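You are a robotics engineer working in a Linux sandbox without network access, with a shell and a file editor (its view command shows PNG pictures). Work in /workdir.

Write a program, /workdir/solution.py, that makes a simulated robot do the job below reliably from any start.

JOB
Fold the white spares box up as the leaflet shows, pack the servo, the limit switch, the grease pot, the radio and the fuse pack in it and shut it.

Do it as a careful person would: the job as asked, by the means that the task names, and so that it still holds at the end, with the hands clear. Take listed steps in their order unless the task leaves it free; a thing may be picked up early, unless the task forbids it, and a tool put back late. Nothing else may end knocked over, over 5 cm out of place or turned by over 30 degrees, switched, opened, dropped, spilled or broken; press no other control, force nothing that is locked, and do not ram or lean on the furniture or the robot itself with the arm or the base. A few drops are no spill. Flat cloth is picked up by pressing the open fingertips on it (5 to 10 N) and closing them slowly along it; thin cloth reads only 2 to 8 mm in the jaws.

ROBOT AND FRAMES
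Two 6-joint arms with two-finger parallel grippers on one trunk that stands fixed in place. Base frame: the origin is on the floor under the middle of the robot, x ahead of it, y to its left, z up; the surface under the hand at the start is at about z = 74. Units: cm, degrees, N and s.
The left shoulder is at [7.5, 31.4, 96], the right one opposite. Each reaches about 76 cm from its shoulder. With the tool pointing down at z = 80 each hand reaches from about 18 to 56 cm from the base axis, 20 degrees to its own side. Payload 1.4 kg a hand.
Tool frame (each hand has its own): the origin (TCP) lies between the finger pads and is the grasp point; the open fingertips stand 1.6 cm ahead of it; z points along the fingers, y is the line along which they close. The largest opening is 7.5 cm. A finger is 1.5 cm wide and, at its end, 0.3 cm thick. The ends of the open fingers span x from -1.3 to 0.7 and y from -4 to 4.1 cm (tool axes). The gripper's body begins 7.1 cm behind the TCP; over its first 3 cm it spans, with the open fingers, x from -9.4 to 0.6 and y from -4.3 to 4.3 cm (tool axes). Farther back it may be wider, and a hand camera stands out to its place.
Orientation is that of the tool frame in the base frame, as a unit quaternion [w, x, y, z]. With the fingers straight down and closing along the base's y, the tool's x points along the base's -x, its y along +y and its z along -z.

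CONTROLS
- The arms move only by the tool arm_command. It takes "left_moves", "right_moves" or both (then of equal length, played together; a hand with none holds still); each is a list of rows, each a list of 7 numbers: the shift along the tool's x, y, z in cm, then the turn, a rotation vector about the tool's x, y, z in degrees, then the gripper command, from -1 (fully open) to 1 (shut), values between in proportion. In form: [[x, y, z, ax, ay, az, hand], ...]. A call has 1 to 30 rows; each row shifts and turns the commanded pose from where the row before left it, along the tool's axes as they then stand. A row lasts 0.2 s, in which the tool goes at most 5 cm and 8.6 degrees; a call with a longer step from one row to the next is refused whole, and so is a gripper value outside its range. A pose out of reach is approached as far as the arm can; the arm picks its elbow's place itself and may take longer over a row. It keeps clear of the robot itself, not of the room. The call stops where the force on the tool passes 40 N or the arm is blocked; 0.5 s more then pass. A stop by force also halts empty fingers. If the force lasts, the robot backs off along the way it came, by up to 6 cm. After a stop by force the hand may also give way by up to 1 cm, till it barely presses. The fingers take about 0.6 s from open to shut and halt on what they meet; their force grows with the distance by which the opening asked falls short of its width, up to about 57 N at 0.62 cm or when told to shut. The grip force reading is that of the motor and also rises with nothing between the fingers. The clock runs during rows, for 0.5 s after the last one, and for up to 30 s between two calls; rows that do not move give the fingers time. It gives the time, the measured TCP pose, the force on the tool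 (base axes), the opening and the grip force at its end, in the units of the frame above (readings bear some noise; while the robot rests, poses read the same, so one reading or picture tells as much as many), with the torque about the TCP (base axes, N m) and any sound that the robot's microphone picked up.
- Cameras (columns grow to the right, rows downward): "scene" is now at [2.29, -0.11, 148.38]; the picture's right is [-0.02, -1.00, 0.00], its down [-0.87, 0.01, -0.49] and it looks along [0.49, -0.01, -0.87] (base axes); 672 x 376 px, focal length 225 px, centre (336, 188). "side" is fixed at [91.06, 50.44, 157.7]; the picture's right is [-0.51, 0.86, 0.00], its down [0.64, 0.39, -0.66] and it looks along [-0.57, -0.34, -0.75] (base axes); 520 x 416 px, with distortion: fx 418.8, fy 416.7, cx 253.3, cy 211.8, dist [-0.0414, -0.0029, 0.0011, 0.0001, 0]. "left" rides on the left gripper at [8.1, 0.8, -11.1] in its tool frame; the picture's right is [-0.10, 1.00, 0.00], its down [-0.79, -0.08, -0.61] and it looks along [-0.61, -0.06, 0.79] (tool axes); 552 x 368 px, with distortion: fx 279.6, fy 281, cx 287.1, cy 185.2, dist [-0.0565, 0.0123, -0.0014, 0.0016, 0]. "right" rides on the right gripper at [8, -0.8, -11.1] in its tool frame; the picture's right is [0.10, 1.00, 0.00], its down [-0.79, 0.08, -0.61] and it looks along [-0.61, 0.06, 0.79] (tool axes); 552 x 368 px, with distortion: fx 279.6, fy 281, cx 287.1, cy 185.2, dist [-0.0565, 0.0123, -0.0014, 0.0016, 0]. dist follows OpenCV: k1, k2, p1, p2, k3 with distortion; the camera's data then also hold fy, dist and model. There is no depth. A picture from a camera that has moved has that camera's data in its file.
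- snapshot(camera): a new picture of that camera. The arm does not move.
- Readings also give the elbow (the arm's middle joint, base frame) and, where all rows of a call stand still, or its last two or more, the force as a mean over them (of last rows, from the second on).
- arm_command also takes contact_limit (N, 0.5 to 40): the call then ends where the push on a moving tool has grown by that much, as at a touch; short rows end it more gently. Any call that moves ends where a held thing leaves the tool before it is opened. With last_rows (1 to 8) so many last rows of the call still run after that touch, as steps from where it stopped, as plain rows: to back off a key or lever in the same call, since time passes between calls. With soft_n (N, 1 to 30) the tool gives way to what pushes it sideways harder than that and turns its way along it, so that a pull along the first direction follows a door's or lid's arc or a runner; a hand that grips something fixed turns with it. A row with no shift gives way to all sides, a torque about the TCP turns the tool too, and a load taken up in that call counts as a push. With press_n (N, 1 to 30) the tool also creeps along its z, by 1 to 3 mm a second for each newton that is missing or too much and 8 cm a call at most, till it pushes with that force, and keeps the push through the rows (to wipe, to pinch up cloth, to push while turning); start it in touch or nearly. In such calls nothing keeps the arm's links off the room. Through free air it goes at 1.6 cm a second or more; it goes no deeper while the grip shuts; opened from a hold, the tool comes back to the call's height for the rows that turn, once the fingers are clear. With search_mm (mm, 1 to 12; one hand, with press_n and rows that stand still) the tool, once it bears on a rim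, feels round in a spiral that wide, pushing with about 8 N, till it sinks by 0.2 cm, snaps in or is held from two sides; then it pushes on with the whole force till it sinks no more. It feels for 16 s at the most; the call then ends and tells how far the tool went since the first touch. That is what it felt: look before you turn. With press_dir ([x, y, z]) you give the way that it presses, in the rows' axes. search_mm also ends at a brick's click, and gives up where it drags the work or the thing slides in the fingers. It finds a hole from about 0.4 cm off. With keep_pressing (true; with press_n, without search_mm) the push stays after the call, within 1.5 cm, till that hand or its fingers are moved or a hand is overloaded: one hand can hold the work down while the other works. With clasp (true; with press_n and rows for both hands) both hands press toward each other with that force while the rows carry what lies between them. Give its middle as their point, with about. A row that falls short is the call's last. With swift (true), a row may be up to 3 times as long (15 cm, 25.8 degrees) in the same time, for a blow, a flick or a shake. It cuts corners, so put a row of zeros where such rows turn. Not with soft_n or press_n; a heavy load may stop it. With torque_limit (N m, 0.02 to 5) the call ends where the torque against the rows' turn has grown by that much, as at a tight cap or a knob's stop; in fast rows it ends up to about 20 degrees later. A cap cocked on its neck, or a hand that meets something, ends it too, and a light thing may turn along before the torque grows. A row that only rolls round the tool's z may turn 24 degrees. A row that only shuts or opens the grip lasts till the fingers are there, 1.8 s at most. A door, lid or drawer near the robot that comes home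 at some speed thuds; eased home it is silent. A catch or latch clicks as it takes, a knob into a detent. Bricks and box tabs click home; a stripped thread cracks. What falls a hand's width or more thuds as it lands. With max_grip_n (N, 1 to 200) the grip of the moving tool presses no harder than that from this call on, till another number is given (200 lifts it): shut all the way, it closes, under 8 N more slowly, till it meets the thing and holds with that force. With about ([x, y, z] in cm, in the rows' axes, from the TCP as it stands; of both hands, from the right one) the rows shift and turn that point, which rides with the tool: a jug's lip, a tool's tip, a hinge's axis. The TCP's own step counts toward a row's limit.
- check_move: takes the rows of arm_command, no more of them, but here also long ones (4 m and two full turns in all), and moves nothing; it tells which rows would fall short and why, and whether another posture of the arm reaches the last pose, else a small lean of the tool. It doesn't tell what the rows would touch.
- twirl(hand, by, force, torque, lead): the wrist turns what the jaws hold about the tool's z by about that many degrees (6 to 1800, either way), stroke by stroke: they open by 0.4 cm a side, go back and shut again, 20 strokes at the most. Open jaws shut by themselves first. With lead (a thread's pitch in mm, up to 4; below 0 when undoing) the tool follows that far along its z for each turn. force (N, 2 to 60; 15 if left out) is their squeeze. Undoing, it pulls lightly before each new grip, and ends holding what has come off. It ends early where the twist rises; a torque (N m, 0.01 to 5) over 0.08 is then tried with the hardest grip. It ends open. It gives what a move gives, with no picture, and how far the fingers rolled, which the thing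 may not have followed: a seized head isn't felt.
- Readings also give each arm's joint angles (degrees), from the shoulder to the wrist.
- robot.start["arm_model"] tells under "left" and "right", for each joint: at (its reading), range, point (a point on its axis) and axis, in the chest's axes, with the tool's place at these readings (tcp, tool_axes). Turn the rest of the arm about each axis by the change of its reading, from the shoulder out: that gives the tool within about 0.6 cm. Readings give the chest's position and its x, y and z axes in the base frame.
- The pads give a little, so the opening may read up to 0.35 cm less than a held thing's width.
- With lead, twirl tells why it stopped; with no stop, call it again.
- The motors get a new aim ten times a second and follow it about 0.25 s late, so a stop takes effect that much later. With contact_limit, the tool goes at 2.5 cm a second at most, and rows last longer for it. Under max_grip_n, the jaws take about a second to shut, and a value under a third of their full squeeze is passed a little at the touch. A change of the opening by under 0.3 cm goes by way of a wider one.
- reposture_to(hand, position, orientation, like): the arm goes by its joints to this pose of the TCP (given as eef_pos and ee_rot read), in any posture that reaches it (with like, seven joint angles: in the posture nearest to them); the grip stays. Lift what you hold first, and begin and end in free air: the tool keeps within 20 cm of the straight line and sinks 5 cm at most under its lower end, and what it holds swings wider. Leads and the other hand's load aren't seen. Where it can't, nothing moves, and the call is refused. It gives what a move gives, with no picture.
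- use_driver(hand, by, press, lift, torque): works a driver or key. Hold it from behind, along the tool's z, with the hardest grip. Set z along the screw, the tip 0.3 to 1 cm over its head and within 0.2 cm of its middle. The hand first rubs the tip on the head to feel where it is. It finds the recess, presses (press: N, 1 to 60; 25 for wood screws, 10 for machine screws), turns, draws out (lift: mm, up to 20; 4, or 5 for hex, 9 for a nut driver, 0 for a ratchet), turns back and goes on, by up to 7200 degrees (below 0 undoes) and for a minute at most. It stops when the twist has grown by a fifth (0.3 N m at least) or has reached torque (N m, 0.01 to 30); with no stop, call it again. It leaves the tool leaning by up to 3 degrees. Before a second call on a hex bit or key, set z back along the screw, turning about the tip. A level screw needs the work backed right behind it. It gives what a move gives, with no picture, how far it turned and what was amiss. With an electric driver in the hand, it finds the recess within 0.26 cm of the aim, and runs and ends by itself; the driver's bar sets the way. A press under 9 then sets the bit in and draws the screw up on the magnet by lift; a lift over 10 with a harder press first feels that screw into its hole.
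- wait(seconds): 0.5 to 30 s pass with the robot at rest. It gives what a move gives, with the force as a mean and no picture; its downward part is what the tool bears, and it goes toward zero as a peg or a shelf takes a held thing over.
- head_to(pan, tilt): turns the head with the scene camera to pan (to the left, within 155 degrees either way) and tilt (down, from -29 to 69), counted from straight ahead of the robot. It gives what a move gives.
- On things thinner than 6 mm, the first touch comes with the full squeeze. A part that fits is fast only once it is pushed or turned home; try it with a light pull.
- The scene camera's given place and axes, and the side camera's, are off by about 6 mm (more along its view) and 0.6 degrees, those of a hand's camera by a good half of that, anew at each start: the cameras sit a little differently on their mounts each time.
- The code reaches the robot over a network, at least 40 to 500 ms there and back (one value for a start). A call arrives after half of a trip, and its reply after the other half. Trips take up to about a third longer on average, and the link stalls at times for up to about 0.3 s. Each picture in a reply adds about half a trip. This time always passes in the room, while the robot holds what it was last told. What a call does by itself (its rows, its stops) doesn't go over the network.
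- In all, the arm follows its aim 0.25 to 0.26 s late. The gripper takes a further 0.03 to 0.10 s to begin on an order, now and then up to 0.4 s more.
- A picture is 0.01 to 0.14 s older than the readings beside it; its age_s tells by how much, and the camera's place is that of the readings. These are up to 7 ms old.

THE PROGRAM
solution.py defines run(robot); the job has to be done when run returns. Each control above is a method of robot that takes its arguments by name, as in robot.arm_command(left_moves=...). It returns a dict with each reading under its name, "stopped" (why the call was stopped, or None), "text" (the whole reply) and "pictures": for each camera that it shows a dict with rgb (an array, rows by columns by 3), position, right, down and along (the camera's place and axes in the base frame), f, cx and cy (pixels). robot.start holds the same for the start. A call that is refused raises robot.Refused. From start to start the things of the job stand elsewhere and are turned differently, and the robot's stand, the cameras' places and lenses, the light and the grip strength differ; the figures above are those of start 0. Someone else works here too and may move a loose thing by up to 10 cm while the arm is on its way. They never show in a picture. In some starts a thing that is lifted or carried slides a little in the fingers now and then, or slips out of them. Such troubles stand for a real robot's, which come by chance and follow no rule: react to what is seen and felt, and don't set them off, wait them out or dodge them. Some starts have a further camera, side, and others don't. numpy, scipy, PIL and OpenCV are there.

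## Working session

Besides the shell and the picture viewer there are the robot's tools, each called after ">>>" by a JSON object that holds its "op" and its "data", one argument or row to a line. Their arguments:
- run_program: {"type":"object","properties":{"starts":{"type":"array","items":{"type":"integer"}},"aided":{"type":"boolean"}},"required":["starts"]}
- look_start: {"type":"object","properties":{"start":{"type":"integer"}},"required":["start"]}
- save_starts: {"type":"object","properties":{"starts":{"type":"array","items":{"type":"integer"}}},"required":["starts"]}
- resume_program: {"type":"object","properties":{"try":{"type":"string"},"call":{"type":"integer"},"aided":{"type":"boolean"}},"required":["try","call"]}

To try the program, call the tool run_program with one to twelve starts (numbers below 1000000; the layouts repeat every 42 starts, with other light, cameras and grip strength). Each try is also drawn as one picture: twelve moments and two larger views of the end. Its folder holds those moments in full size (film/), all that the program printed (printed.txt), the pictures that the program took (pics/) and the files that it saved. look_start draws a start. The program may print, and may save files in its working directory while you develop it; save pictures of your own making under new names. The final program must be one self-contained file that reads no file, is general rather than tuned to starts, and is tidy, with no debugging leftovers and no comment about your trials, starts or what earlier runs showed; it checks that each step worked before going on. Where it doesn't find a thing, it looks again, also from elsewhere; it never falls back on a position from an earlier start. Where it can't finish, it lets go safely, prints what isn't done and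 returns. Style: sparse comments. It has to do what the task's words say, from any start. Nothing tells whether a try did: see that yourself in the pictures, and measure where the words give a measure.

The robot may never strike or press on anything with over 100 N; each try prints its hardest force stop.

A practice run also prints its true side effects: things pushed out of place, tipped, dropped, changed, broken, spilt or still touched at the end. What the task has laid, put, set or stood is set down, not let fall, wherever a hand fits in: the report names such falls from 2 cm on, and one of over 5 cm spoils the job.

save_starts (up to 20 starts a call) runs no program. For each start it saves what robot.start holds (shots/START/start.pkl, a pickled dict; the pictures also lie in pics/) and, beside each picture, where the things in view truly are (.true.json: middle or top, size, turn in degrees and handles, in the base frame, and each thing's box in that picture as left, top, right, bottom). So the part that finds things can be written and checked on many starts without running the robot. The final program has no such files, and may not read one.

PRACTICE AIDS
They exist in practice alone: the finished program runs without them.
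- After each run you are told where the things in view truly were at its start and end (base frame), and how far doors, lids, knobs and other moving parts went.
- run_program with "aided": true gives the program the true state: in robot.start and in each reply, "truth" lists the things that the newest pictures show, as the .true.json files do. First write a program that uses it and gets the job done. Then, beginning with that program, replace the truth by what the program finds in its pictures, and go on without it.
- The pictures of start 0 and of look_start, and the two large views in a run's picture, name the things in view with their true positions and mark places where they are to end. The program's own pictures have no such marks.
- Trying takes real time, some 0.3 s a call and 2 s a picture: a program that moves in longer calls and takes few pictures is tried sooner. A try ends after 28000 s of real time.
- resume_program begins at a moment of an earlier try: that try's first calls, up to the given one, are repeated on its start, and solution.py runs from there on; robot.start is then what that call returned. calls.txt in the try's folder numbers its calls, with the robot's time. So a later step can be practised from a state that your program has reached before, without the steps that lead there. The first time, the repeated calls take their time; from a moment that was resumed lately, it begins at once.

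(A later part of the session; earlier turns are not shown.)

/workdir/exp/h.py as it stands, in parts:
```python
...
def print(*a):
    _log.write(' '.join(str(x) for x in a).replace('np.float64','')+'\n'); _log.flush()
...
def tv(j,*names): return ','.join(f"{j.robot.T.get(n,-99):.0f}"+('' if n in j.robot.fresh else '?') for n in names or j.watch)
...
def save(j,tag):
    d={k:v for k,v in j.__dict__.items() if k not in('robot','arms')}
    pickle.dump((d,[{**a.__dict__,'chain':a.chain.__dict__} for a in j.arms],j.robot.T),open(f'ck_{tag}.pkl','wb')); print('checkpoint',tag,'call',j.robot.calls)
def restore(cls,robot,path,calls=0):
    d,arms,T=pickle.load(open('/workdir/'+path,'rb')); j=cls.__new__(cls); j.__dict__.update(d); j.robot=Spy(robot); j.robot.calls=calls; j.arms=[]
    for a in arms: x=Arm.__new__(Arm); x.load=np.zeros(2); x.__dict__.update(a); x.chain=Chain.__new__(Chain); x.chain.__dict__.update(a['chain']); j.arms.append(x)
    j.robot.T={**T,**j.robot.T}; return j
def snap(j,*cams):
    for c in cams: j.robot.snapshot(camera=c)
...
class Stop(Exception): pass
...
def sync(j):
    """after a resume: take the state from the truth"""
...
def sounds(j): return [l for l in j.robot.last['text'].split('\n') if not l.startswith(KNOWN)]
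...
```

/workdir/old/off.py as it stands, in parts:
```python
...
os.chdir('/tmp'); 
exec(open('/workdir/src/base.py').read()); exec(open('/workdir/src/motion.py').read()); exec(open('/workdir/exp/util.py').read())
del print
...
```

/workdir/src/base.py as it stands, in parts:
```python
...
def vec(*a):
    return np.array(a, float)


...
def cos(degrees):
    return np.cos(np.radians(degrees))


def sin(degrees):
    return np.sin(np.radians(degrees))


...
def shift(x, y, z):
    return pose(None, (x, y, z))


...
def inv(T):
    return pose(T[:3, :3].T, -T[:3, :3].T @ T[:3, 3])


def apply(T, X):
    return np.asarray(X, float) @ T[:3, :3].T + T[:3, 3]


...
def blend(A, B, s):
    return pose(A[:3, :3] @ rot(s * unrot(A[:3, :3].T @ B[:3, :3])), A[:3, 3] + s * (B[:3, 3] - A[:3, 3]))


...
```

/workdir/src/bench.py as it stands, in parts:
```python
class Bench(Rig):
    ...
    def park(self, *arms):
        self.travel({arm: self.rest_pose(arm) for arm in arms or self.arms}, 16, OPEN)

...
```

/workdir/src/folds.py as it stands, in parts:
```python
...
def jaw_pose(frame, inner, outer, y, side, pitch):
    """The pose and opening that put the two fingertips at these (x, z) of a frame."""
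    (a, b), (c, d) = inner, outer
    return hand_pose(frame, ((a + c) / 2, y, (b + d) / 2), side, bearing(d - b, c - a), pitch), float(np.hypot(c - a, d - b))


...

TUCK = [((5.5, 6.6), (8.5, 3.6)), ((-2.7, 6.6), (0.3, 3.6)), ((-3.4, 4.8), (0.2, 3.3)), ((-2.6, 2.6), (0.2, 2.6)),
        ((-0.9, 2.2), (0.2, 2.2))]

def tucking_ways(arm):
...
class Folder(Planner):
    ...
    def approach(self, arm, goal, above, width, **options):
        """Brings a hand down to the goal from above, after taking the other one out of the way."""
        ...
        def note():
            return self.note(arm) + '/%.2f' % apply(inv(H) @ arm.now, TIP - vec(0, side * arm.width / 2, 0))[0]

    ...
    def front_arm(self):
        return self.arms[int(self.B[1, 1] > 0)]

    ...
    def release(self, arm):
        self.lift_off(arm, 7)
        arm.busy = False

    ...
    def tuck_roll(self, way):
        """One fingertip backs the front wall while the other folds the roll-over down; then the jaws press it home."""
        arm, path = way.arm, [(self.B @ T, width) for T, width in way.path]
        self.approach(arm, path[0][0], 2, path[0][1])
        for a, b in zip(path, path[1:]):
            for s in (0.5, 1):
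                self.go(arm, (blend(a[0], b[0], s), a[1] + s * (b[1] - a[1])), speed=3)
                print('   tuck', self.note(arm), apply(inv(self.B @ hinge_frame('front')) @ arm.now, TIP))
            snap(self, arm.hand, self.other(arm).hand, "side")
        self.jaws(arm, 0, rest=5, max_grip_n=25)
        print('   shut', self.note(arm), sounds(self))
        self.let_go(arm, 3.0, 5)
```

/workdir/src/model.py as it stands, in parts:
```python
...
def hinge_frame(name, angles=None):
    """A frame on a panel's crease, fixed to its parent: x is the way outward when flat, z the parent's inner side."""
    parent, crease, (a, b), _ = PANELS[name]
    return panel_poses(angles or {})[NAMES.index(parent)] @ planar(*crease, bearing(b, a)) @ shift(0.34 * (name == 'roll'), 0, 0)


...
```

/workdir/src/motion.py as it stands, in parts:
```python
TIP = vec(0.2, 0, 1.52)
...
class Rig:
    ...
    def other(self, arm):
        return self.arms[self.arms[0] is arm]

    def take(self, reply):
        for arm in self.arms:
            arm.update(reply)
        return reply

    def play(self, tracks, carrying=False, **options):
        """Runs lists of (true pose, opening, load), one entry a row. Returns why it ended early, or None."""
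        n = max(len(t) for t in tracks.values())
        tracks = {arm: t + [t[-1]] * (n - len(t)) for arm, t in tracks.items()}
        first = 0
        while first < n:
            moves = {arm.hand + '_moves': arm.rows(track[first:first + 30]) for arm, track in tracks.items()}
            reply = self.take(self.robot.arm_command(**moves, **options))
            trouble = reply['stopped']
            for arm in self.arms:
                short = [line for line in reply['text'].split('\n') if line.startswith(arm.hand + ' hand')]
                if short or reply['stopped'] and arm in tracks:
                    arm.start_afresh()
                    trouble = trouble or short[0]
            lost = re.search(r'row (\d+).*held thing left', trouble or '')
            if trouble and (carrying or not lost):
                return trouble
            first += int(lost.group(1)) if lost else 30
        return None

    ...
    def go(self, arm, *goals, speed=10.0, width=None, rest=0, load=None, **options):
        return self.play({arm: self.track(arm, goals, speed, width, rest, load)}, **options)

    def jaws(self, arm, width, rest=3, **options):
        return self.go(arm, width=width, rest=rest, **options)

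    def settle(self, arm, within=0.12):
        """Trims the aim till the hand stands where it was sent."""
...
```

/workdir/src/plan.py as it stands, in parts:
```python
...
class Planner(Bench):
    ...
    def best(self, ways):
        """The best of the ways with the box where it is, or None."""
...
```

View /workdir/v/a.png

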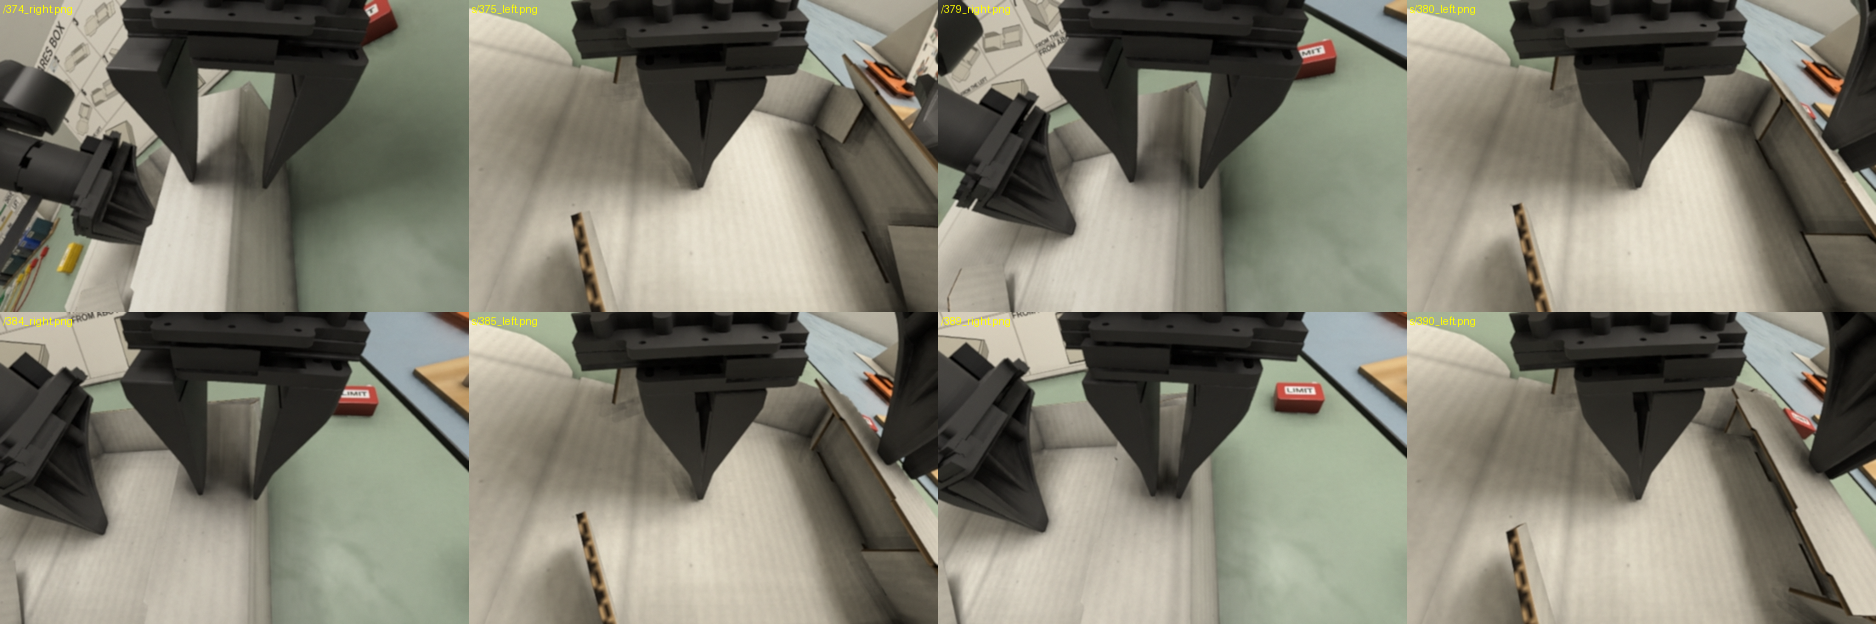

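```bash
cd /workdir && python3 - <<'E'
p='src/folds.py'; s=open(p).read()
s=s.replace("""TUCK = [((5.5, 6.6), (8.5, 3.6)), ((-2.7, 6.6), (0.3, 3.6)), ((-3.4, 4.8), (0.2, 3.3)), ((-2.6, 2.6), (0.2, 2.6)),
        ((-0.9, 2.2), (0.2, 2.2))]""","""TUCK = [((7.5, 6.8), (10.5, 3.8)), ((-2.5, 6.8), (0.5, 3.8)), ((-3.4, 4.8), (0.4, 3.5)), ((-2.6, 2.6), (0.3, 2.6)),
        ((-0.9, 2.2), (0.2, 2.2))]""")
s=s.replace("""            snap(self, arm.hand, self.other(arm).hand, "side")""","""            snap(self, self.other(arm).hand)""")
s=s.replace("""        self.approach(arm, path[0][0], 2, path[0][1])
        for a, b in zip(path, path[1:]):
            for s in (0.5, 1):
                self.go(arm, (blend(a[0], b[0], s), a[1] + s * (b[1] - a[1])), speed=3)
""","""        self.approach(arm, path[0][0], 2, path[0][1])
        for a, b in zip(path, path[1:]):
            for s in (0.4, 0.7, 1):
                if self.go(arm, (blend(a[0], b[0], s), a[1] + s * (b[1] - a[1])), speed=3): raise Stop()
""")
open(p,'w').write(s)
E
cat > exp/e21.py <<'E'
@guarded
def run(robot):
    j=restore(Folder,robot,'runs/041_start13/ck_lifted.pkl',381); L,R=j.arms
    sync(j)
    W=j.front_arm(); Hd=j.other(W)
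    tuck=j.best(tucking_ways(W)); print(tuck.cost)
    j.watch=('front','top','inner','front ear-','front ear+','side-','side+')
    j.tuck_roll(tuck)
    j.release(Hd)
    j.park()
    snap(j,'scene','side')
    print(tv(j))
    save(j,'front')
E
./b2 exp/e21.py
```

```text
(no output)
```

>>> {"op": "resume_program", "data": {
  "try": "041_start13",
  "call": 381,
  "aided": true
}}

```text
start 13: the program ran to its end; ended at 704 s after 31 calls; force stops 1, the hardest at 52 N; side effects: none; picture: runs/042_start13/film.png
truly, at the start (base frame, cm): white spares box middle [41.7, 1.5, 74.1], turned 18.0 degrees; servo middle [62.0, -21.9, 75.0], turned 0.0 degrees; white spares box inside top [41.7, 1.7, 74.3], turned 18.0 degrees; limit switch middle [46.9, -24.4, 74.9], turned -113.0 degrees; grease pot middle [27.3, -25.6, 75.2], turned -82.0 degrees; radio middle [28.4, 48.6, 75.0], turned -118.0 degrees; fuse pack middle [50.3, 37.4, 75.1], turned 163.0 degrees; white spares box left front ear middle [34.8, -13.0, 74.1], turned to -0.0 degrees (shut 90.0, open 0.0); white spares box wall top middle [46.1, -12.2, 74.1], turned to -0.0 degrees (shut 90.0, open 0.0); white spares box inner wall middle [47.0, -14.8, 74.1], turned to 0.0 degrees (shut 90.0, open 0.0); white spares box front wall middle [45.3, -9.5, 74.1], turned to -0.0 degrees (shut 90.0, open 0.0); white spares box left side middle [31.2, -1.8, 74.1], turned to 0.0 degrees (shut 90.0, open 0.0); line sensor middle [34.0, -36.5, 75.8], turned -90.0 degrees; long spacer middle [45.0, -36.4, 76.3], turned -90.0 degrees; white spares box lid flap middle [31.6, 33.3, 74.1], turned to 0.0 degrees (shut 90.0, open 0.0); white spares box right front ear middle [55.9, -6.3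, 74.1], turned to -0.0 degrees (shut 90.0, open 0.0)
truly, at the end (base frame, cm): white spares box middle [41.4, 1.6, 74.1], turned -26.0 degrees; servo middle [62.0, -21.9, 75.0], turned 0.0 degrees; white spares box inside top [41.5, 1.7, 74.3], turned -26.0 degrees; limit switch middle [46.9, -24.4, 74.9], turned -113.0 degrees; grease pot middle [27.3, -25.6, 75.2], turned -82.0 degrees; radio middle [28.4, 48.6, 75.0], turned -118.0 degrees; fuse pack middle [50.3, 38.2, 75.1], turned 171.0 degrees; battery cell middle [33.5, -48.0, 75.7], turned -90.0 degrees; gear motor middle [33.0, -54.5, 75.9], turned -90.0 degrees; battery cell middle [33.5, -42.5, 75.7], turned -90.0 degrees; line sensor middle [34.0, -36.5, 75.8], turned -90.0 degrees; parts board middle [38.5, -46.5, 75.0], turned -90.0 degrees; rover wheel middle [44.0, -55.5, 77.6], turned -172.0 degrees; long spacer middle [45.0, -49.0, 76.3], turned -90.0 degrees; long spacer middle [45.0, -44.8, 76.3], turned -90.0 degrees; long spacer middle [45.0, -40.6, 76.3], turned -90.0 degrees
truly, parts that move: white spares box left front ear turns from 90 (shut) to 0 (open) degrees: -0 at the start, -0 to 100.8 on the way, 87 at the end; white spares box wall top turns from 90 (shut) to 0 (open) degrees: -0 at the start, -4.6 to 13.7 on the way, 3.7 at the end; white spares box inner wall turns from 90 (shut) to 0 (open) degrees: 0 at the start, -0.1 to 98.7 on the way, 66.7 at the end; white spares box front wall turns from 90 (shut) to 0 (open) degrees: -0 at the start, -1.7 to 92.8 on the way, 77.7 at the end; white spares box left side turns from 90 (shut) to 0 (open) degrees: 0 at the start, 0 to 82.9 on the way, 80.9 at the end; white spares box lid flap turns from 90 (shut) to 0 (open) degrees: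 0 at the start, 0 to 0 on the way, 0 at the end; white spares box right front ear turns from 90 (shut) to 0 (open) degrees: -0 at the start, -0 to 105.8 on the way, 87 at the end; white spares box right side turns from 90 (shut) to 0 (open) degrees: 80.3 at the start, 73.9 to 92 on the way, 81 at the end
```

```bash
cd /workdir; ./show '[-6:]' | cut -c1-430
```

```text
/workdir/runs/042_start13
aim-read left [0.94 2.58]
aim-read right [0.57 1.24]
[385 663s] look   B=(39.7,0.8,-26.9) true(40.7,0.6,-27) front=42/41 roll=40/38 side+=75/75 front ear+=74/73? back ear+=75/75 side-=76/76 front ear-=78/78 back ear-=64/64 share 0.47
0.5
   tuck 50,2,41,78,74,76,74/0/4.26/4 [5.19 1.53 5.59]
   tuck 68,6,53,82,82,75,74/0/4.24/4 [1.96 1.56 5.79]
   tuck 88,6,52,89,90,75,74/0/4.28/3 [-0.93  1.67  5.74]
   tuck 92,7,58,96,97,76,74/0/4.18/-2 [-1.62  1.84  5.55]
   tuck 93,9,61,99,99,76,74/0/4.17/6 [-1.74  1.8   5.4 ]
   tuck 93,11,66,100,100,76,74/0/4.06/11 [-1.92  1.8   5.25]
   tuck 93,9,74,101,101,77,74/8/3.73/18 [-2.    1.74  5.02]
   tuck 93,7,81,101,101,78,74/22/3.58/25 [-1.94  1.68  4.85]
   tuck 92,6,85,100,100,79,74/24/3.38/28 [-1.59  1.52  4.49]
   tuck 92,7,87,100,100,80,74/20/2.53/31 [-1.08  1.47  4.36]
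   tuck 92,7,89,100,100,80,74/27/2.09/32 [-0.85  1.46  4.32]
   tuck 92,6,91,100,100,80,74/37/1.80/34 [-0.64  1.48  4.3 ]
   shut 91,6,99,98,98,82,74/22/1.41/32 ['stops so far: 1, the hardest at 52 N']
78?,4?,67?,87?,87?,81?,81?
checkpoint front call 412
```

View /workdir/v/a.png

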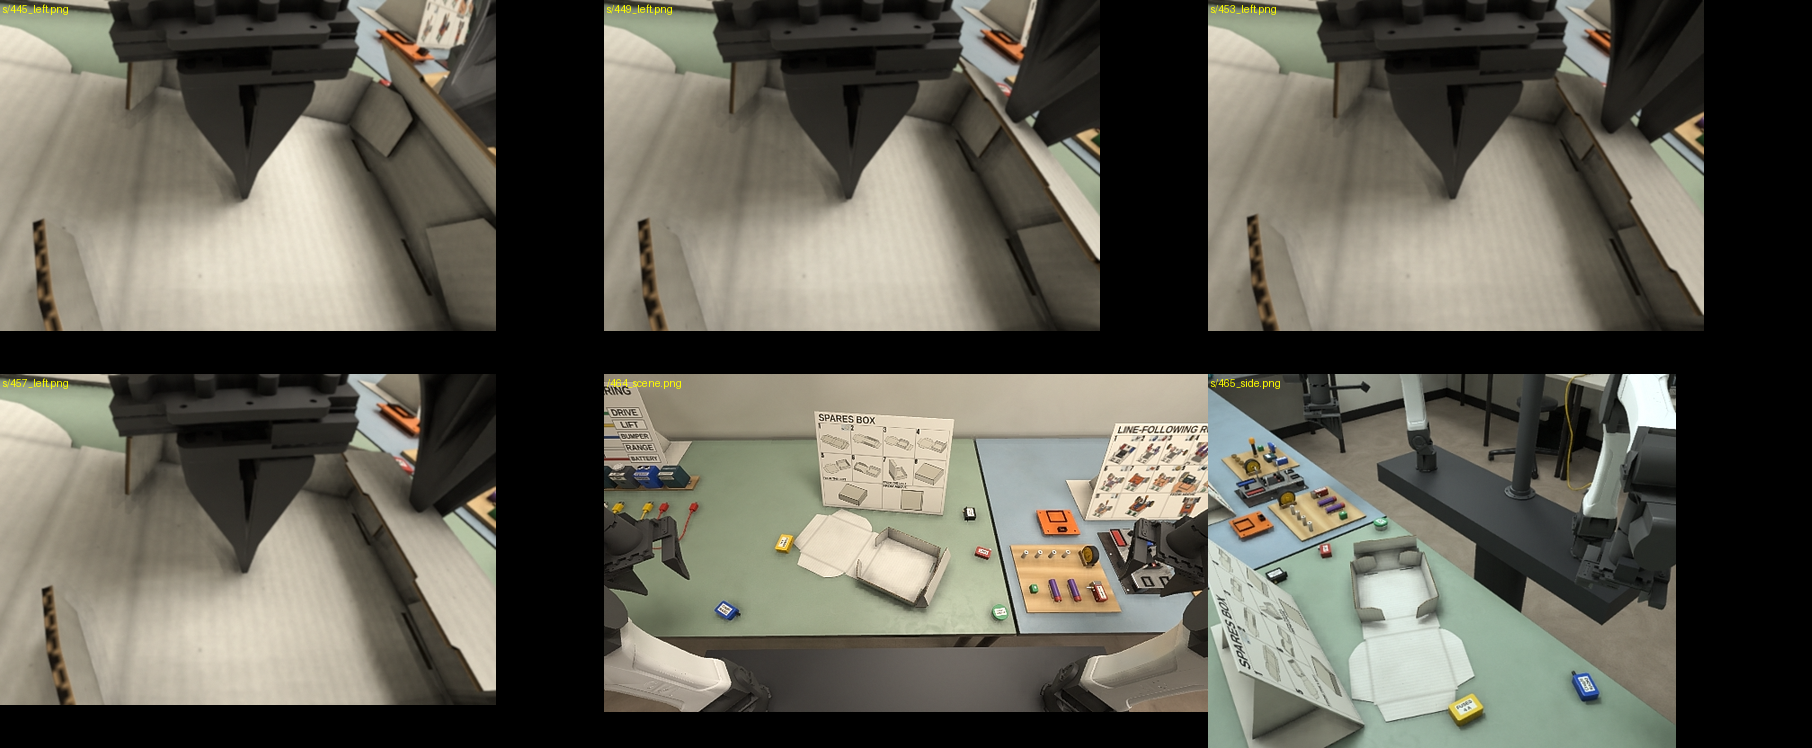

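```bash
cd /workdir && cat > exp/e22.py <<'E'
@guarded
def run(robot):
    j=restore(Folder,robot,'runs/041_start13/ck_lifted.pkl',381); L,R=j.arms
    sync(j)
    W=j.front_arm(); Hd=j.other(W)
    j.watch=('front','top','inner','front ear-','front ear+','side-','side+')
    H=j.B@hinge_frame('front')
    def P(a,b): return jaw_pose(H,a,b,0,-1,0)
    way=j.best(tucking_ways(W)); side=1 if (j.B@way.path[0][0])[:3,0]@H[:3,1]>0 else -1; print(side)
    def P(a,b): return jaw_pose(H,a,b,0,side,0)
    T,w=P((7.5,7.2),(10.5,3.8)); j.approach(W,T,2,w)
    j.go(W,P((-2.4,7.2),(0.8,3.8)),speed=3)
    def log(tag): print(tag,j.note(W),apply(inv(H)@W.now,TIP+np.outer((1,-1),(0,side*W.width/2,0)))[:,[0,2]].ravel(),W.force@H[:3,:3],Hd.force@H[:3,:3],sounds(j)[1:])
    log('in')
    a=60
    for k in range(40):
        if W.force[2]<17 and W.squeeze<17: a+=7
        else: j.take(j.robot.wait(seconds=3))
        if a>170: break
        tip=(-0.2-3.9*sin(a),5.5+3.9*cos(a)); out=(0.6 if a<120 else 0.35,min(3.8,max(tip[1]-0.5,2.2)))
        if j.go(W,P(tip,out),speed=3): break
        log(a)
        if k%6==5: snap(j,Hd.hand)
    snap(j,Hd.hand,W.hand)
E
./b2 exp/e22.py
```

```text
(no output)
```

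>>> {"op": "resume_program", "data": {
  "try": "041_start13",
  "call": 381,
  "aided": true
}}

```text
start 13: the program ran to its end; ended at 698 s after 28 calls; force stops 0; side effects: spares is still touched; spares roll is still touched; picture: runs/043_start13/film.png
truly, at the start (base frame, cm): white spares box middle [41.7, 1.5, 74.1], turned 18.0 degrees; servo middle [62.0, -21.9, 75.0], turned 0.0 degrees; white spares box inside top [41.7, 1.7, 74.3], turned 18.0 degrees; limit switch middle [46.9, -24.4, 74.9], turned -113.0 degrees; grease pot middle [27.3, -25.6, 75.2], turned -82.0 degrees; radio middle [28.4, 48.6, 75.0], turned -118.0 degrees; fuse pack middle [50.3, 37.4, 75.1], turned 163.0 degrees; white spares box left front ear middle [34.8, -13.0, 74.1], turned to -0.0 degrees (shut 90.0, open 0.0); white spares box wall top middle [46.1, -12.2, 74.1], turned to -0.0 degrees (shut 90.0, open 0.0); white spares box inner wall middle [47.0, -14.8, 74.1], turned to 0.0 degrees (shut 90.0, open 0.0); white spares box front wall middle [45.3, -9.5, 74.1], turned to -0.0 degrees (shut 90.0, open 0.0); white spares box left side middle [31.2, -1.8, 74.1], turned to 0.0 degrees (shut 90.0, open 0.0); line sensor middle [34.0, -36.5, 75.8], turned -90.0 degrees; long spacer middle [45.0, -36.4, 76.3], turned -90.0 degrees; white spares box lid flap middle [31.6, 33.3, 74.1], turned to 0.0 degrees (shut 90.0, open 0.0); white spares box right front ear middle [55.9, -6.3, 74.1], turned to -0.0 degrees (shut 90.0, open 0.0)
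truly, at the end (base frame, cm): white spares box middle [40.7, 0.6, 74.1], turned -27.0 degrees; servo middle [62.0, -21.9, 75.0], turned 0.0 degrees; white spares box inside top [40.8, 0.7, 74.3], turned -27.0 degrees; limit switch middle [46.9, -24.4, 74.9], turned -113.0 degrees; grease pot middle [27.3, -25.6, 75.2], turned -82.0 degrees; radio middle [28.4, 48.6, 75.0], turned -118.0 degrees; fuse pack middle [50.3, 37.4, 75.1], turned 163.0 degrees; white spares box wall top middle [36.4, -7.9, 79.4], turned to -0.0 degrees (shut 90.0, open 0.0); white spares box front wall middle [36.5, -7.7, 76.6], turned to 86.3 degrees (shut 90.0, open 0.0); white spares box inner wall middle [36.9, -6.9, 81.8], turned to 32.5 degrees (shut 90.0, open 0.0); white spares box left front ear middle [30.9, -4.4, 77.2], turned to 88.5 degrees (shut 90.0, open 0.0); white spares box right front ear middle [42.4, -10.3, 77.3], turned to 88.4 degrees (shut 90.0, open 0.0); white spares box back wall middle [46.0, 10.9, 74.1], turned to 0.1 degrees (shut 90.0, open 0.0); white spares box right back ear middle [51.0, 6.0, 77.2], turned to 74.9 degrees (shut 90.0, open 0.0); white spares box left back ear middle [39.1, 12.6, 77.1], turned to 64.2 degrees (shut 90.0, open 0.0); white spares box left side middle [32.4, 4.8, 76.5], turned to 75.7 degrees (shut 90.0, open 0.0)
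truly, parts that move: white spares box left front ear turns from 90 (shut) to 0 (open) degrees: -0 at the start, -0 to 90.9 on the way, 88.5 at the end; white spares box wall top turns from 90 (shut) to 0 (open) degrees: -0 at the start, -0 to 6.7 on the way, -0 at the end; white spares box inner wall turns from 90 (shut) to 0 (open) degrees: 0 at the start, 0 to 55.3 on the way, 32.5 at the end; white spares box front wall turns from 90 (shut) to 0 (open) degrees: -0 at the start, -0 to 89.3 on the way, 86.3 at the end; white spares box left side turns from 90 (shut) to 0 (open) degrees: 0 at the start, 0 to 76.1 on the way, 75.7 at the end; white spares box lid flap turns from 90 (shut) to 0 (open) degrees: 0 at the start, 0 to 0 on the way, 0 at the end; white spares box right front ear turns from 90 (shut) to 0 (open) degrees: -0 at the start, -0 to 92.7 on the way, 88.4 at the end; white spares box back wall turns from 90 (shut) to 0 (open) degrees: 0.1 at the start, 0.1 to 0.1 on the way, 0.1 at the end
```

```bash
cd /workdir; ./show '[-6:]' | cut -c1-230
```

```text
/workdir/runs/043_start13
aim-read left [0.94 2.58]
aim-read right [0.57 1.24]
[385 663s] look   B=(39.7,0.8,-26.9) true(40.7,0.6,-27) front=42/41 roll=39/38 side+=75/75 front ear+=74/73? back ear+=75/75 side-=76/76 front ear-=78/78 back ear-=64/64 share 0.50
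-1
in 84,5,52,88,88,75,75/0/4.58/4 [ 0.75  4.36 -2.27  7.8 ] [ 5.34 -3.01  3.9 ] [-0.05  0.54 10.2 ] []
67 89,7,55,91,93,76,75/0/5.46/-3 [ 0.3   4.37 -3.97  7.77] [-2.79  3.29 -2.7 ] [-0.13  0.04 10.8 ] []
74 80,1,37,87,86,76,75/0/5.36/2 [ 0.81  4.09 -3.73  6.93] [ 5.25 -2.83  2.2 ] [ 0.17  1.88 11.  ] []
81 79,1,37,86,86,76,75/0/5.21/0 [ 0.89  4.14 -3.75  6.51] [ 5.79 -2.78  0.1 ] [-1.03  0.71 11.  ] []
88 78,1,37,86,86,76,75/1/5.04/2 [ 0.98  4.06 -3.7   5.93] [ 5.66 -3.63  2.  ] [-0.86  1.25 10.9 ] []
95 76,1,37,85,85,76,75/1/4.88/0 [ 1.09  4.07 -3.59  5.46] [ 6.59 -3.05  0.5 ] [ 0.54  0.05 11.4 ] []
102 78,1,37,86,86,76,75/0/4.68/1 [ 0.94  4.07 -3.65  4.99] [ 6.19 -3.36  1.  ] [-0.67 -0.23 12.1 ] []
109 79,1,37,86,86,76,75/0/4.54/1 [ 0.97  4.05 -3.53  4.61] [ 6.95 -3.54  0.9 ] [-0.27  0.09 11.5 ] []
116 77,1,37,86,85,76,75/0/4.32/4 [ 1.16  3.71 -3.14  4.2 ] [1.07 0.99 3.5 ] [ 0.09  0.49 11.7 ] []
123 77,1,37,86,85,76,75/1/3.86/4 [ 1.07  3.31 -2.76  3.74] [1.2 0.5 3.5] [ 0.67  0.67 10.3 ] []
130 75,1,37,85,85,76,75/1/3.55/0 [ 1.2   2.84 -2.33  3.26] [-1.26  0.93  0.4 ] [ 0.31  0.94 11.5 ] []
137 76,1,37,85,85,76,75/0/3.25/2 [ 1.04  2.64 -2.19  3.04] [ 1.75 -1.02  1.5 ] [-0.23  0.89 11.6 ] []
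144 82,1,37,87,87,76,75/0/2.83/1 [ 0.61  2.67 -2.21  2.84] [ 6.86 -2.91  0.6 ] [ 0.31  0.94 10.7 ] []
151 84,0,34,88,88,76,75/0/2.45/1 [ 0.76  2.68 -1.69  2.59] [ 8.21 -3.57  1.2 ] [-0.05  0.09 11.1 ] []
158 86,-0,33,88,88,76,75/1/2.01/2 [ 0.76  2.72 -1.24  2.46] [ 8.2  -3.13  1.9 ] [-0.1  1.3 11.7] []
165 86,-0,32,88,88,76,75/1/1.69/1 [ 0.76  2.67 -0.91  2.44] [ 8.33 -2.72  1.4 ] [-0.23  0.67 10.3 ] []
```

```bash
cd /workdir && sed -i 's/(7.5,7.2)/(7.5,6.7)/; s/P((-2.4,7.2),(0.8,3.8)),speed=3)/P((-2.2,6.7),(0.8,3.6)),speed=3); j.settle(W)/; s/-0.2-3.9\*sin(a),5.5+3.9\*cos(a)/-0.2-3.3*sin(a),5.4+3.3*cos(a)/; s/    a=60/    a=63/' exp/e22.py && ./b2 exp/e22.py
```

```text
(no output)
```

>>> {"op": "resume_program", "data": {
  "try": "041_start13",
  "call": 381,
  "aided": true
}}

```text
start 13: the program ran to its end; ended at 713 s after 38 calls; force stops 0; side effects: spares is still touched; spares front is still touched; spares inner is still touched; picture: runs/044_start13/film.png
truly, at the start (base frame, cm): white spares box middle [41.7, 1.5, 74.1], turned 18.0 degrees; servo middle [62.0, -21.9, 75.0], turned 0.0 degrees; white spares box inside top [41.7, 1.7, 74.3], turned 18.0 degrees; limit switch middle [46.9, -24.4, 74.9], turned -113.0 degrees; grease pot middle [27.3, -25.6, 75.2], turned -82.0 degrees; radio middle [28.4, 48.6, 75.0], turned -118.0 degrees; fuse pack middle [50.3, 37.4, 75.1], turned 163.0 degrees; white spares box left front ear middle [34.8, -13.0, 74.1], turned to -0.0 degrees (shut 90.0, open 0.0); white spares box wall top middle [46.1, -12.2, 74.1], turned to -0.0 degrees (shut 90.0, open 0.0); white spares box inner wall middle [47.0, -14.8, 74.1], turned to 0.0 degrees (shut 90.0, open 0.0); white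 spares box front wall middle [45.3, -9.5, 74.1], turned to -0.0 degrees (shut 90.0, open 0.0); white spares box left side middle [31.2, -1.8, 74.1], turned to 0.0 degrees (shut 90.0, open 0.0); line sensor middle [34.0, -36.5, 75.8], turned -90.0 degrees; long spacer middle [45.0, -36.4, 76.3], turned -90.0 degrees; white spares box lid flap middle [31.6, 33.3, 74.1], turned to 0.0 degrees (shut 90.0, open 0.0); white spares box right front ear middle [55.9, -6.3, 74.1], turned to -0.0 degrees (shut 90.0, open 0.0)
truly, at the end (base frame, cm): white spares box middle [40.7, 0.6, 74.1], turned -27.0 degrees; servo middle [62.0, -21.9, 75.0], turned 0.0 degrees; white spares box inside top [40.8, 0.8, 74.3], turned -27.0 degrees; limit switch middle [46.9, -24.4, 74.9], turned -113.0 degrees; grease pot middle [27.3, -25.6, 75.2], turned -82.0 degrees; radio middle [28.4, 48.6, 75.0], turned -118.0 degrees; fuse pack middle [50.3, 37.4, 75.1], turned 163.0 degrees; white spares box inner wall middle [37.0, -6.6, 77.2], turned to 122.7 degrees (shut 90.0, open 0.0); white spares box wall top middle [36.6, -7.3, 79.3], turned to 45.3 degrees (shut 90.0, open 0.0); white spares box front wall middle [36.5, -7.5, 76.6], turned to 90.5 degrees (shut 90.0, open 0.0); white spares box left front ear middle [31.5, -4.6, 76.7], turned to 89.9 degrees (shut 90.0, open 0.0); white spares box back wall middle [46.0, 11.0, 74.1], turned to 0.0 degrees (shut 90.0, open 0.0); white spares box right back ear middle [50.5, 6.3, 76.7], turned to 74.9 degrees (shut 90.0, open 0.0); white spares box left back ear middle [39.7, 12.4, 76.7], turned to 64.2 degrees (shut 90.0, open 0.0); white spares box left side middle [32.9, 4.6, 76.6], turned to 87.4 degrees (shut 90.0, open 0.0); white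 spares box right side middle [48.5, -3.4, 76.6], turned to 87.4 degrees (shut 90.0, open 0.0)
truly, parts that move: white spares box left front ear turns from 90 (shut) to 0 (open) degrees: -0 at the start, -0 to 99.2 on the way, 89.9 at the end; white spares box wall top turns from 90 (shut) to 0 (open) degrees: -0 at the start, -0 to 45.3 on the way, 45.3 at the end; white spares box inner wall turns from 90 (shut) to 0 (open) degrees: 0 at the start, 0 to 126.6 on the way, 122.7 at the end; white spares box front wall turns from 90 (shut) to 0 (open) degrees: -0 at the start, -0 to 92.3 on the way, 90.5 at the end; white spares box left side turns from 90 (shut) to 0 (open) degrees: 0 at the start, 0 to 87.4 on the way, 87.4 at the end; white spares box lid flap turns from 90 (shut) to 0 (open) degrees: 0 at the start, 0 to 0 on the way, 0 at the end; white spares box right front ear turns from 90 (shut) to 0 (open) degrees: -0 at the start, -0 to 99.2 on the way, 89.9 at the end; white spares box back wall turns from 90 (shut) to 0 (open) degrees: 0.1 at the start, 0 to 0.1 on the way, 0 at the end
```

```bash
cd /workdir; ./show '[-6:]' | cut -c1-130
```

```text
/workdir/runs/044_start13
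aim-read left [0.94 2.58]
aim-read right [0.57 1.24]
[385 663s] look   B=(39.7,0.8,-26.9) true(40.7,0.6,-27) front=42/41 roll=39/38 side+=75/75 front ear+=74/73? back ear+=75/75 side-
-1
in 90,6,52,92,94,76,75/0/4.29/5 [ 0.59  3.74 -2.29  6.92] [ 0.59 -1.38  4.7 ] [-0.9   0.89 11.7 ] []
70 92,9,60,98,98,76,75/0/4.70/-0 [ 0.18  3.77 -3.54  6.64] [ 2.02 -0.43 -0.5 ] [-0.28  1.21 12.  ] []
77 92,10,62,98,98,76,75/0/4.70/5 [ 0.36  3.89 -3.6   6.42] [ 5.26 -4.17  4.6 ] [-0.45  0.22 10.5 ] []
84 92,10,66,99,99,76,75/0/4.46/6 [ 0.1   4.01 -3.83  6.11] [ 6.42 -3.13  6.5 ] [-0.53 -0.27 12.1 ] []
91 92,10,71,99,99,77,75/0/4.39/8 [ 0.02  4.03 -4.    5.8 ] [ 5.65 -2.51  8.  ] [-0.18  0.36 11.7 ] []
98 92,10,76,99,99,78,75/3/4.29/10 [-0.03  4.1  -4.09  5.49] [ 6.8  -0.81  9.9 ] [ 0.09  0.49 11.8 ] []
105 92,9,81,99,99,78,75/7/4.22/15 [-0.05  4.19 -4.15  5.19] [ 6.8  -0.36 14.8 ] [ 0.76  0.72 10.4 ] []
112 92,7,87,98,98,79,75/11/4.10/14 [-0.01  4.17 -4.04  4.93] [ 5.82 -0.63 14.2 ] [-1.21  0.62 12.2 ] []
119 92,6,91,98,98,80,75/10/3.87/20 [ 0.03  4.04 -3.78  4.74] [ 3.52  1.45 19.7 ] [-0.63  0.8  11.8 ] []
119 91,6,98,96,96,82,75/6/3.82/13 [ 0.06  3.77 -3.7   4.45] [ 3.08  1.45 12.8 ] [-0.14  0.27 11.  ] []
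126 90,11,110,90,90,82,75/10/3.22/10 [ 0.14  3.16 -3.03  3.74] [-1.72  2.72  9.8 ] [-0.36  0.27 10.6 ] []
133 90,11,115,90,90,83,75/8/3.06/10 [ 0.13  2.88 -2.87  3.47] [-1.63  2.54 10.2 ] [-0.85  0.13 10.9 ] []
   !! 407 stopped in row 1 (right hand): the held thing left the tool; the commanded pose is now the measured one []
140 90,13,119,90,90,84,75/13/3.02/2 [ 0.03  2.53 -2.92  3.2 ] [ 4.44 -1.45  2.4 ] [-0.48 -2.37  3.3 ] ['stopped in row 1 (right ha
147 90,19,120,90,90,85,75/13/2.55/7 [ 0.07  2.48 -2.43  2.98] [3.66 0.52 6.7 ] [-1.29 -1.89  2.1 ] []
154 90,25,121,90,90,86,75/20/2.20/9 [ 0.04  2.45 -2.13  2.76] [ 5.91 -0.81  8.9 ] [-1.64 -1.62  2.4 ] []
154 90,24,126,90,90,86,75/7/2.11/5 [ 0.06  2.32 -2.03  2.59] [-1.72  2.94  5.4 ] [ 0.01 -1.34  2.5 ] []
161 90,32,125,90,90,87,75/11/1.78/3 [ 0.05  2.33 -1.73  2.46] [ 3.98 -0.56  2.7 ] [ 1.22 -1.29  2.8 ] []
168 90,40,125,90,90,87,75/20/1.42/3 [ 0.07  2.36 -1.35  2.35] [ 6.36 -0.81  3.1 ] [-0.98 -0.72  2.8 ] []
168 90,45,123,90,90,87,75/7/1.35/4 [ 0.11  2.34 -1.24  2.32] [ 4.53 -2.74  4.4 ] [-1.02 -0.63  2.3 ] []
```

```bash
cd /workdir && python3 - <<'E'
p='src/motion.py'; s=open(p).read()
s=s.replace("""                if short or reply['stopped'] and arm in tracks:""","""                if short or reply['stopped']:""")
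open(p,'w').write(s)
p='exp/e22.py'; s=open(p).read()
s=s.replace("""        if k%6==5: snap(j,Hd.hand)
    snap(j,Hd.hand,W.hand)
""","""    j.go(W,P((-0.9,2.3),(0.3,2.3)),speed=2); log('near')
    for f in (15,30,200):
        j.jaws(W,0,rest=5,max_grip_n=f); log('shut')
        snap(j,Hd.hand)
    j.take(j.robot.wait(seconds=3)); log('waited')
    j.jaws(W,2.5,rest=4); log('open')
    snap(j,Hd.hand)
    j.go(W,shift(0,0,4.5)@W.goal); log('up')
    snap(j,Hd.hand,W.hand)
    save(j,'tucked')
""")
open(p,'w').write(s)
E
./b2 exp/e22.py
```

```text
(no output)
```

>>> {"op": "resume_program", "data": {
  "try": "041_start13",
  "call": 381,
  "aided": true
}}

```text
start 13: the program ran to its end; ended at 725 s after 46 calls; force stops 0; side effects: spares is still touched; picture: runs/045_start13/film.png
truly, at the start (base frame, cm): white spares box middle [41.7, 1.5, 74.1], turned 18.0 degrees; servo middle [62.0, -21.9, 75.0], turned 0.0 degrees; white spares box inside top [41.7, 1.7, 74.3], turned 18.0 degrees; limit switch middle [46.9, -24.4, 74.9], turned -113.0 degrees; grease pot middle [27.3, -25.6, 75.2], turned -82.0 degrees; radio middle [28.4, 48.6, 75.0], turned -118.0 degrees; fuse pack middle [50.3, 37.4, 75.1], turned 163.0 degrees; white spares box left front ear middle [34.8, -13.0, 74.1], turned to -0.0 degrees (shut 90.0, open 0.0); white spares box wall top middle [46.1, -12.2, 74.1], turned to -0.0 degrees (shut 90.0, open 0.0); white spares box inner wall middle [47.0, -14.8, 74.1], turned to 0.0 degrees (shut 90.0, open 0.0); white spares box front wall middle [45.3, -9.5, 74.1], turned to -0.0 degrees (shut 90.0, open 0.0); white spares box left side middle [31.2, -1.8, 74.1], turned to 0.0 degrees (shut 90.0, open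 0.0); line sensor middle [34.0, -36.5, 75.8], turned -90.0 degrees; long spacer middle [45.0, -36.4, 76.3], turned -90.0 degrees; white spares box lid flap middle [31.6, 33.3, 74.1], turned to 0.0 degrees (shut 90.0, open 0.0); white spares box right front ear middle [55.9, -6.3, 74.1], turned to -0.0 degrees (shut 90.0, open 0.0)
truly, at the end (base frame, cm): white spares box middle [40.7, 0.6, 74.1], turned -27.0 degrees; servo middle [62.0, -21.9, 75.0], turned 0.0 degrees; white spares box inside top [40.8, 0.7, 74.3], turned -27.0 degrees; limit switch middle [46.9, -24.4, 74.9], turned -113.0 degrees; grease pot middle [27.3, -25.6, 75.2], turned -82.0 degrees; radio middle [28.4, 48.6, 75.0], turned -118.0 degrees; fuse pack middle [50.3, 37.4, 75.1], turned 163.0 degrees; white spares box inner wall middle [36.3, -8.0, 79.6], turned to 75.3 degrees (shut 90.0, open 0.0); white spares box wall top middle [35.2, -10.0, 78.6], turned to 31.8 degrees (shut 90.0, open 0.0); white spares box front wall middle [35.9, -8.8, 76.2], turned to 55.6 degrees (shut 90.0, open 0.0); white spares box right front ear middle [42.0, -10.5, 77.1], turned to 81.0 degrees (shut 90.0, open 0.0); white spares box back wall middle [46.0, 10.9, 74.1], turned to 0.1 degrees (shut 90.0, open 0.0); white spares box left front ear middle [30.9, -4.8, 77.1], turned to 81.1 degrees (shut 90.0, open 0.0); white spares box right back ear middle [50.8, 6.1, 77.0], turned to 74.9 degrees (shut 90.0, open 0.0); white spares box left back ear middle [39.4, 12.5, 77.0], turned to 64.2 degrees (shut 90.0, open 0.0); white spares box left side middle [32.6, 4.7, 76.6], turned to 80.3 degrees (shut 90.0, open 0.0)
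truly, parts that move: white spares box left front ear turns from 90 (shut) to 0 (open) degrees: -0 at the start, -0 to 98 on the way, 81.1 at the end; white spares box wall top turns from 90 (shut) to 0 (open) degrees: -0 at the start, -0 to 57.9 on the way, 31.8 at the end; white spares box inner wall turns from 90 (shut) to 0 (open) degrees: 0 at the start, 0 to 126.1 on the way, 75.3 at the end; white spares box front wall turns from 90 (shut) to 0 (open) degrees: -0 at the start, -0 to 92 on the way, 55.6 at the end; white spares box left side turns from 90 (shut) to 0 (open) degrees: 0 at the start, 0 to 87.8 on the way, 80.3 at the end; white spares box lid flap turns from 90 (shut) to 0 (open) degrees: 0 at the start, 0 to 0 on the way, 0 at the end; white spares box right front ear turns from 90 (shut) to 0 (open) degrees: -0 at the start, -0 to 98 on the way, 81 at the end; white spares box back wall turns from 90 (shut) to 0 (open) degrees: 0.1 at the start, 0 to 0.1 on the way, 0.1 at the end
```

```bash
cd /workdir; ./show '[-6:]' | cut -c1-200 | tail -22
```

```text
105 92,7,85,97,97,79,75/8/4.18/12 [-0.01  4.11 -4.06  5.12] [ 5.87 -1.4  12.1 ] [ 0.71  0.36 11.3 ] []
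112 92,6,89,97,97,79,75/11/4.08/15 [ 0.    4.08 -4.    4.87] [ 7.91  0.76 14.8 ] [-1.35  1.11 11.  ] []
119 91,5,94,96,96,80,75/10/3.95/18 [ 0.08  3.93 -3.81  4.67] [ 1.42  1.17 18.4 ] [-0.81  0.49 11.3 ] []
119 90,8,104,92,92,82,75/1/3.79/7 [ 0.17  3.46 -3.56  4.12] [1.2  0.72 7.3 ] [ 0.04  0.58 11.9 ] []
126 90,9,112,90,90,83,75/4/3.46/6 [ 0.28  3.08 -3.13  3.69] [-2.11  1.28  5.9 ] [ 0.18  0.54 11.9 ] []
133 90,10,115,90,90,83,75/9/3.15/12 [ 0.14  2.88 -2.95  3.47] [-1.36  2.45 12.2 ] [-0.5  1.2 10.5] []
140 90,14,117,90,90,84,75/8/2.78/14 [ 0.12  2.73 -2.6   3.32] [ 0.98  0.72 13.9 ] [-0.32  1.07 11.7 ] []
147 90,15,120,90,90,84,75/14/2.51/16 [ 0.11  2.66 -2.34  3.19] [ 7.52 -1.56 16.4 ] [ 0.09  0.72 11.3 ] []
154 90,21,121,90,90,85,75/20/2.25/16 [ 0.11  2.66 -2.11  3.01] [ 5.54  0.57 16.3 ] [-0.67  0.67 11.7 ] []
154 90,25,126,90,90,86,75/10/2.16/4 [ 0.08  2.16 -2.06  2.48] [-3.29  4.5   4.4 ] [-0.76 -0.5  12.  ] []
161 90,33,126,90,90,87,75/16/1.74/5 [ 0.05  2.15 -1.69  2.3 ] [ 6.05 -1.98  4.7 ] [-0.85  0.58 10.5 ] []
168 90,42,124,90,90,87,75/18/1.39/4 [ 0.05  2.16 -1.33  2.18] [ 5.02 -1.49  4.3 ] [ 0.89  0.68 11.7 ] []
168 90,46,123,90,90,87,75/8/1.32/4 [ 0.11  2.14 -1.21  2.15] [ 4.75 -0.96  3.6 ] [-0.76 -0.27 11.7 ] []
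near 90,47,123,90,90,88,75/6/1.28/3 [ 0.15  2.14 -1.13  2.16] [-5.52  2.92  3.2 ] [-0.54  0.18 10.9 ] []
shut 90,54,122,90,90,88,75/11/1.01/2 [ 0.09  2.12 -0.92  2.14] [-4.67  3.24  1.5 ] [-0.41  0.8  11.4 ] []
shut 91,57,122,90,90,88,75/31/0.84/2 [ 0.07  2.1  -0.77  2.12] [-6.15  3.72  2.  ] [-0.54  1.29 12.7 ] []
shut 91,58,122,90,90,88,75/53/0.83/2 [ 0.12  2.06 -0.71  2.07] [ 3.42 -2.75  2.3 ] [-0.45  0.89 11.2 ] []
waited 91,58,121,90,90,88,75/53/0.83/2 [ 0.12  2.1  -0.71  2.11] [-6.42  4.03  2.  ] [-0.81  0.93 11.3 ] []
open 89,47,108,90,90,88,75/0/2.53/0 [ 0.55  2.03 -1.98  2.11] [-1.08  1.47  0.2 ] [-0.54  0.62 11.5 ] []
up 56,32,75,81,81,80,75/0/2.47/-3 [ 0.9   6.21 -1.57  6.25] [-1.66  0.62 -3.  ] [-0.27  0.76 11.  ] []
checkpoint tucked call 427
```

```bash
cd /workdir && cat > exp/e23.py <<'E'
@guarded
def run(robot):
    j=restore(Folder,robot,'runs/041_start13/ck_lifted.pkl',381); L,R=j.arms
    sync(j)
    W=j.front_arm(); Hd=j.other(W)
    j.watch=('front','top','inner','front ear-','side-')
    H=j.B@hinge_frame('front'); side=-1
    def P(a,b): return jaw_pose(H,a,b,0,side,0)
    T,w=P((7.5,6.7),(10.5,3.8)); j.approach(W,T,2,w)
    j.go(W,P((-2.2,6.7),(0.8,3.6)),speed=3); j.settle(W)
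    def log(tag): print(tag,j.note(W),apply(inv(H)@W.now,TIP+np.outer((1,-1),(0,side*W.width/2,0)))[:,[0,2]].ravel(),W.force@H[:3,:3],sounds(j)[1:],j.robot.last.get('heard'))
    log('in')
    a=77
    for k in range(40):
        if W.force[2]<17 and W.squeeze<17: a+=7
        else: j.take(j.robot.wait(seconds=3))
        if a>135: break
        tip=(-0.2-3.3*sin(a),5.4+3.3*cos(a)); out=(0.6 if a<120 else 0.35,min(3.8,max(tip[1]-0.5,2.2)))
        if j.go(W,P(tip,out),speed=3): break
        log(a)
    j.take(j.robot.wait(seconds=3)); log('wait')
    def Q(phi,zc,zo,xc=-0.75,xo=0.25):
        O=vec(xo,zo); e=vec(-cos(phi),sin(phi)); w=(vec(xc,zc)-O)@e
        return P(O+w*e,O)
    j.go(W,Q(25,6.0,2.8,-1.3),speed=3); log('lean')
    j.go(W,Q(42,5.9,2.8),speed=3); log('lean')
    d=0
    for k in range(9):
        d+=np.clip((28-W.force[2])/30,-0.2,0.35)
        j.go(W,Q(42,5.9-d,2.8-d),speed=2,rest=4); log('press %.2f'%d)
    snap(j,Hd.hand)
    j.take(j.robot.wait(seconds=4)); log('wait')
    for phi in (36,30,24,18,12,6,0):
        d+=np.clip((28-W.force[2])/30,-0.2,0.25)
        j.go(W,Q(phi,5.9-d,2.8-d,-0.7),speed=2,max_grip_n=25); log('roll %d %.2f'%(phi,d))
    snap(j,Hd.hand)
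    j.jaws(W,0,rest=5,max_grip_n=15); log('shut')
    j.go(W,shift(0,0,0.6)@W.goal); log('unload')
    j.jaws(W,2.5,rest=4); log('open')
    j.go(W,shift(0,0,5.5)@W.goal); log('up')
    snap(j,Hd.hand,W.hand)
    save(j,'tucked')
E
./b2 exp/e23.py
```

```text
(no output)
```

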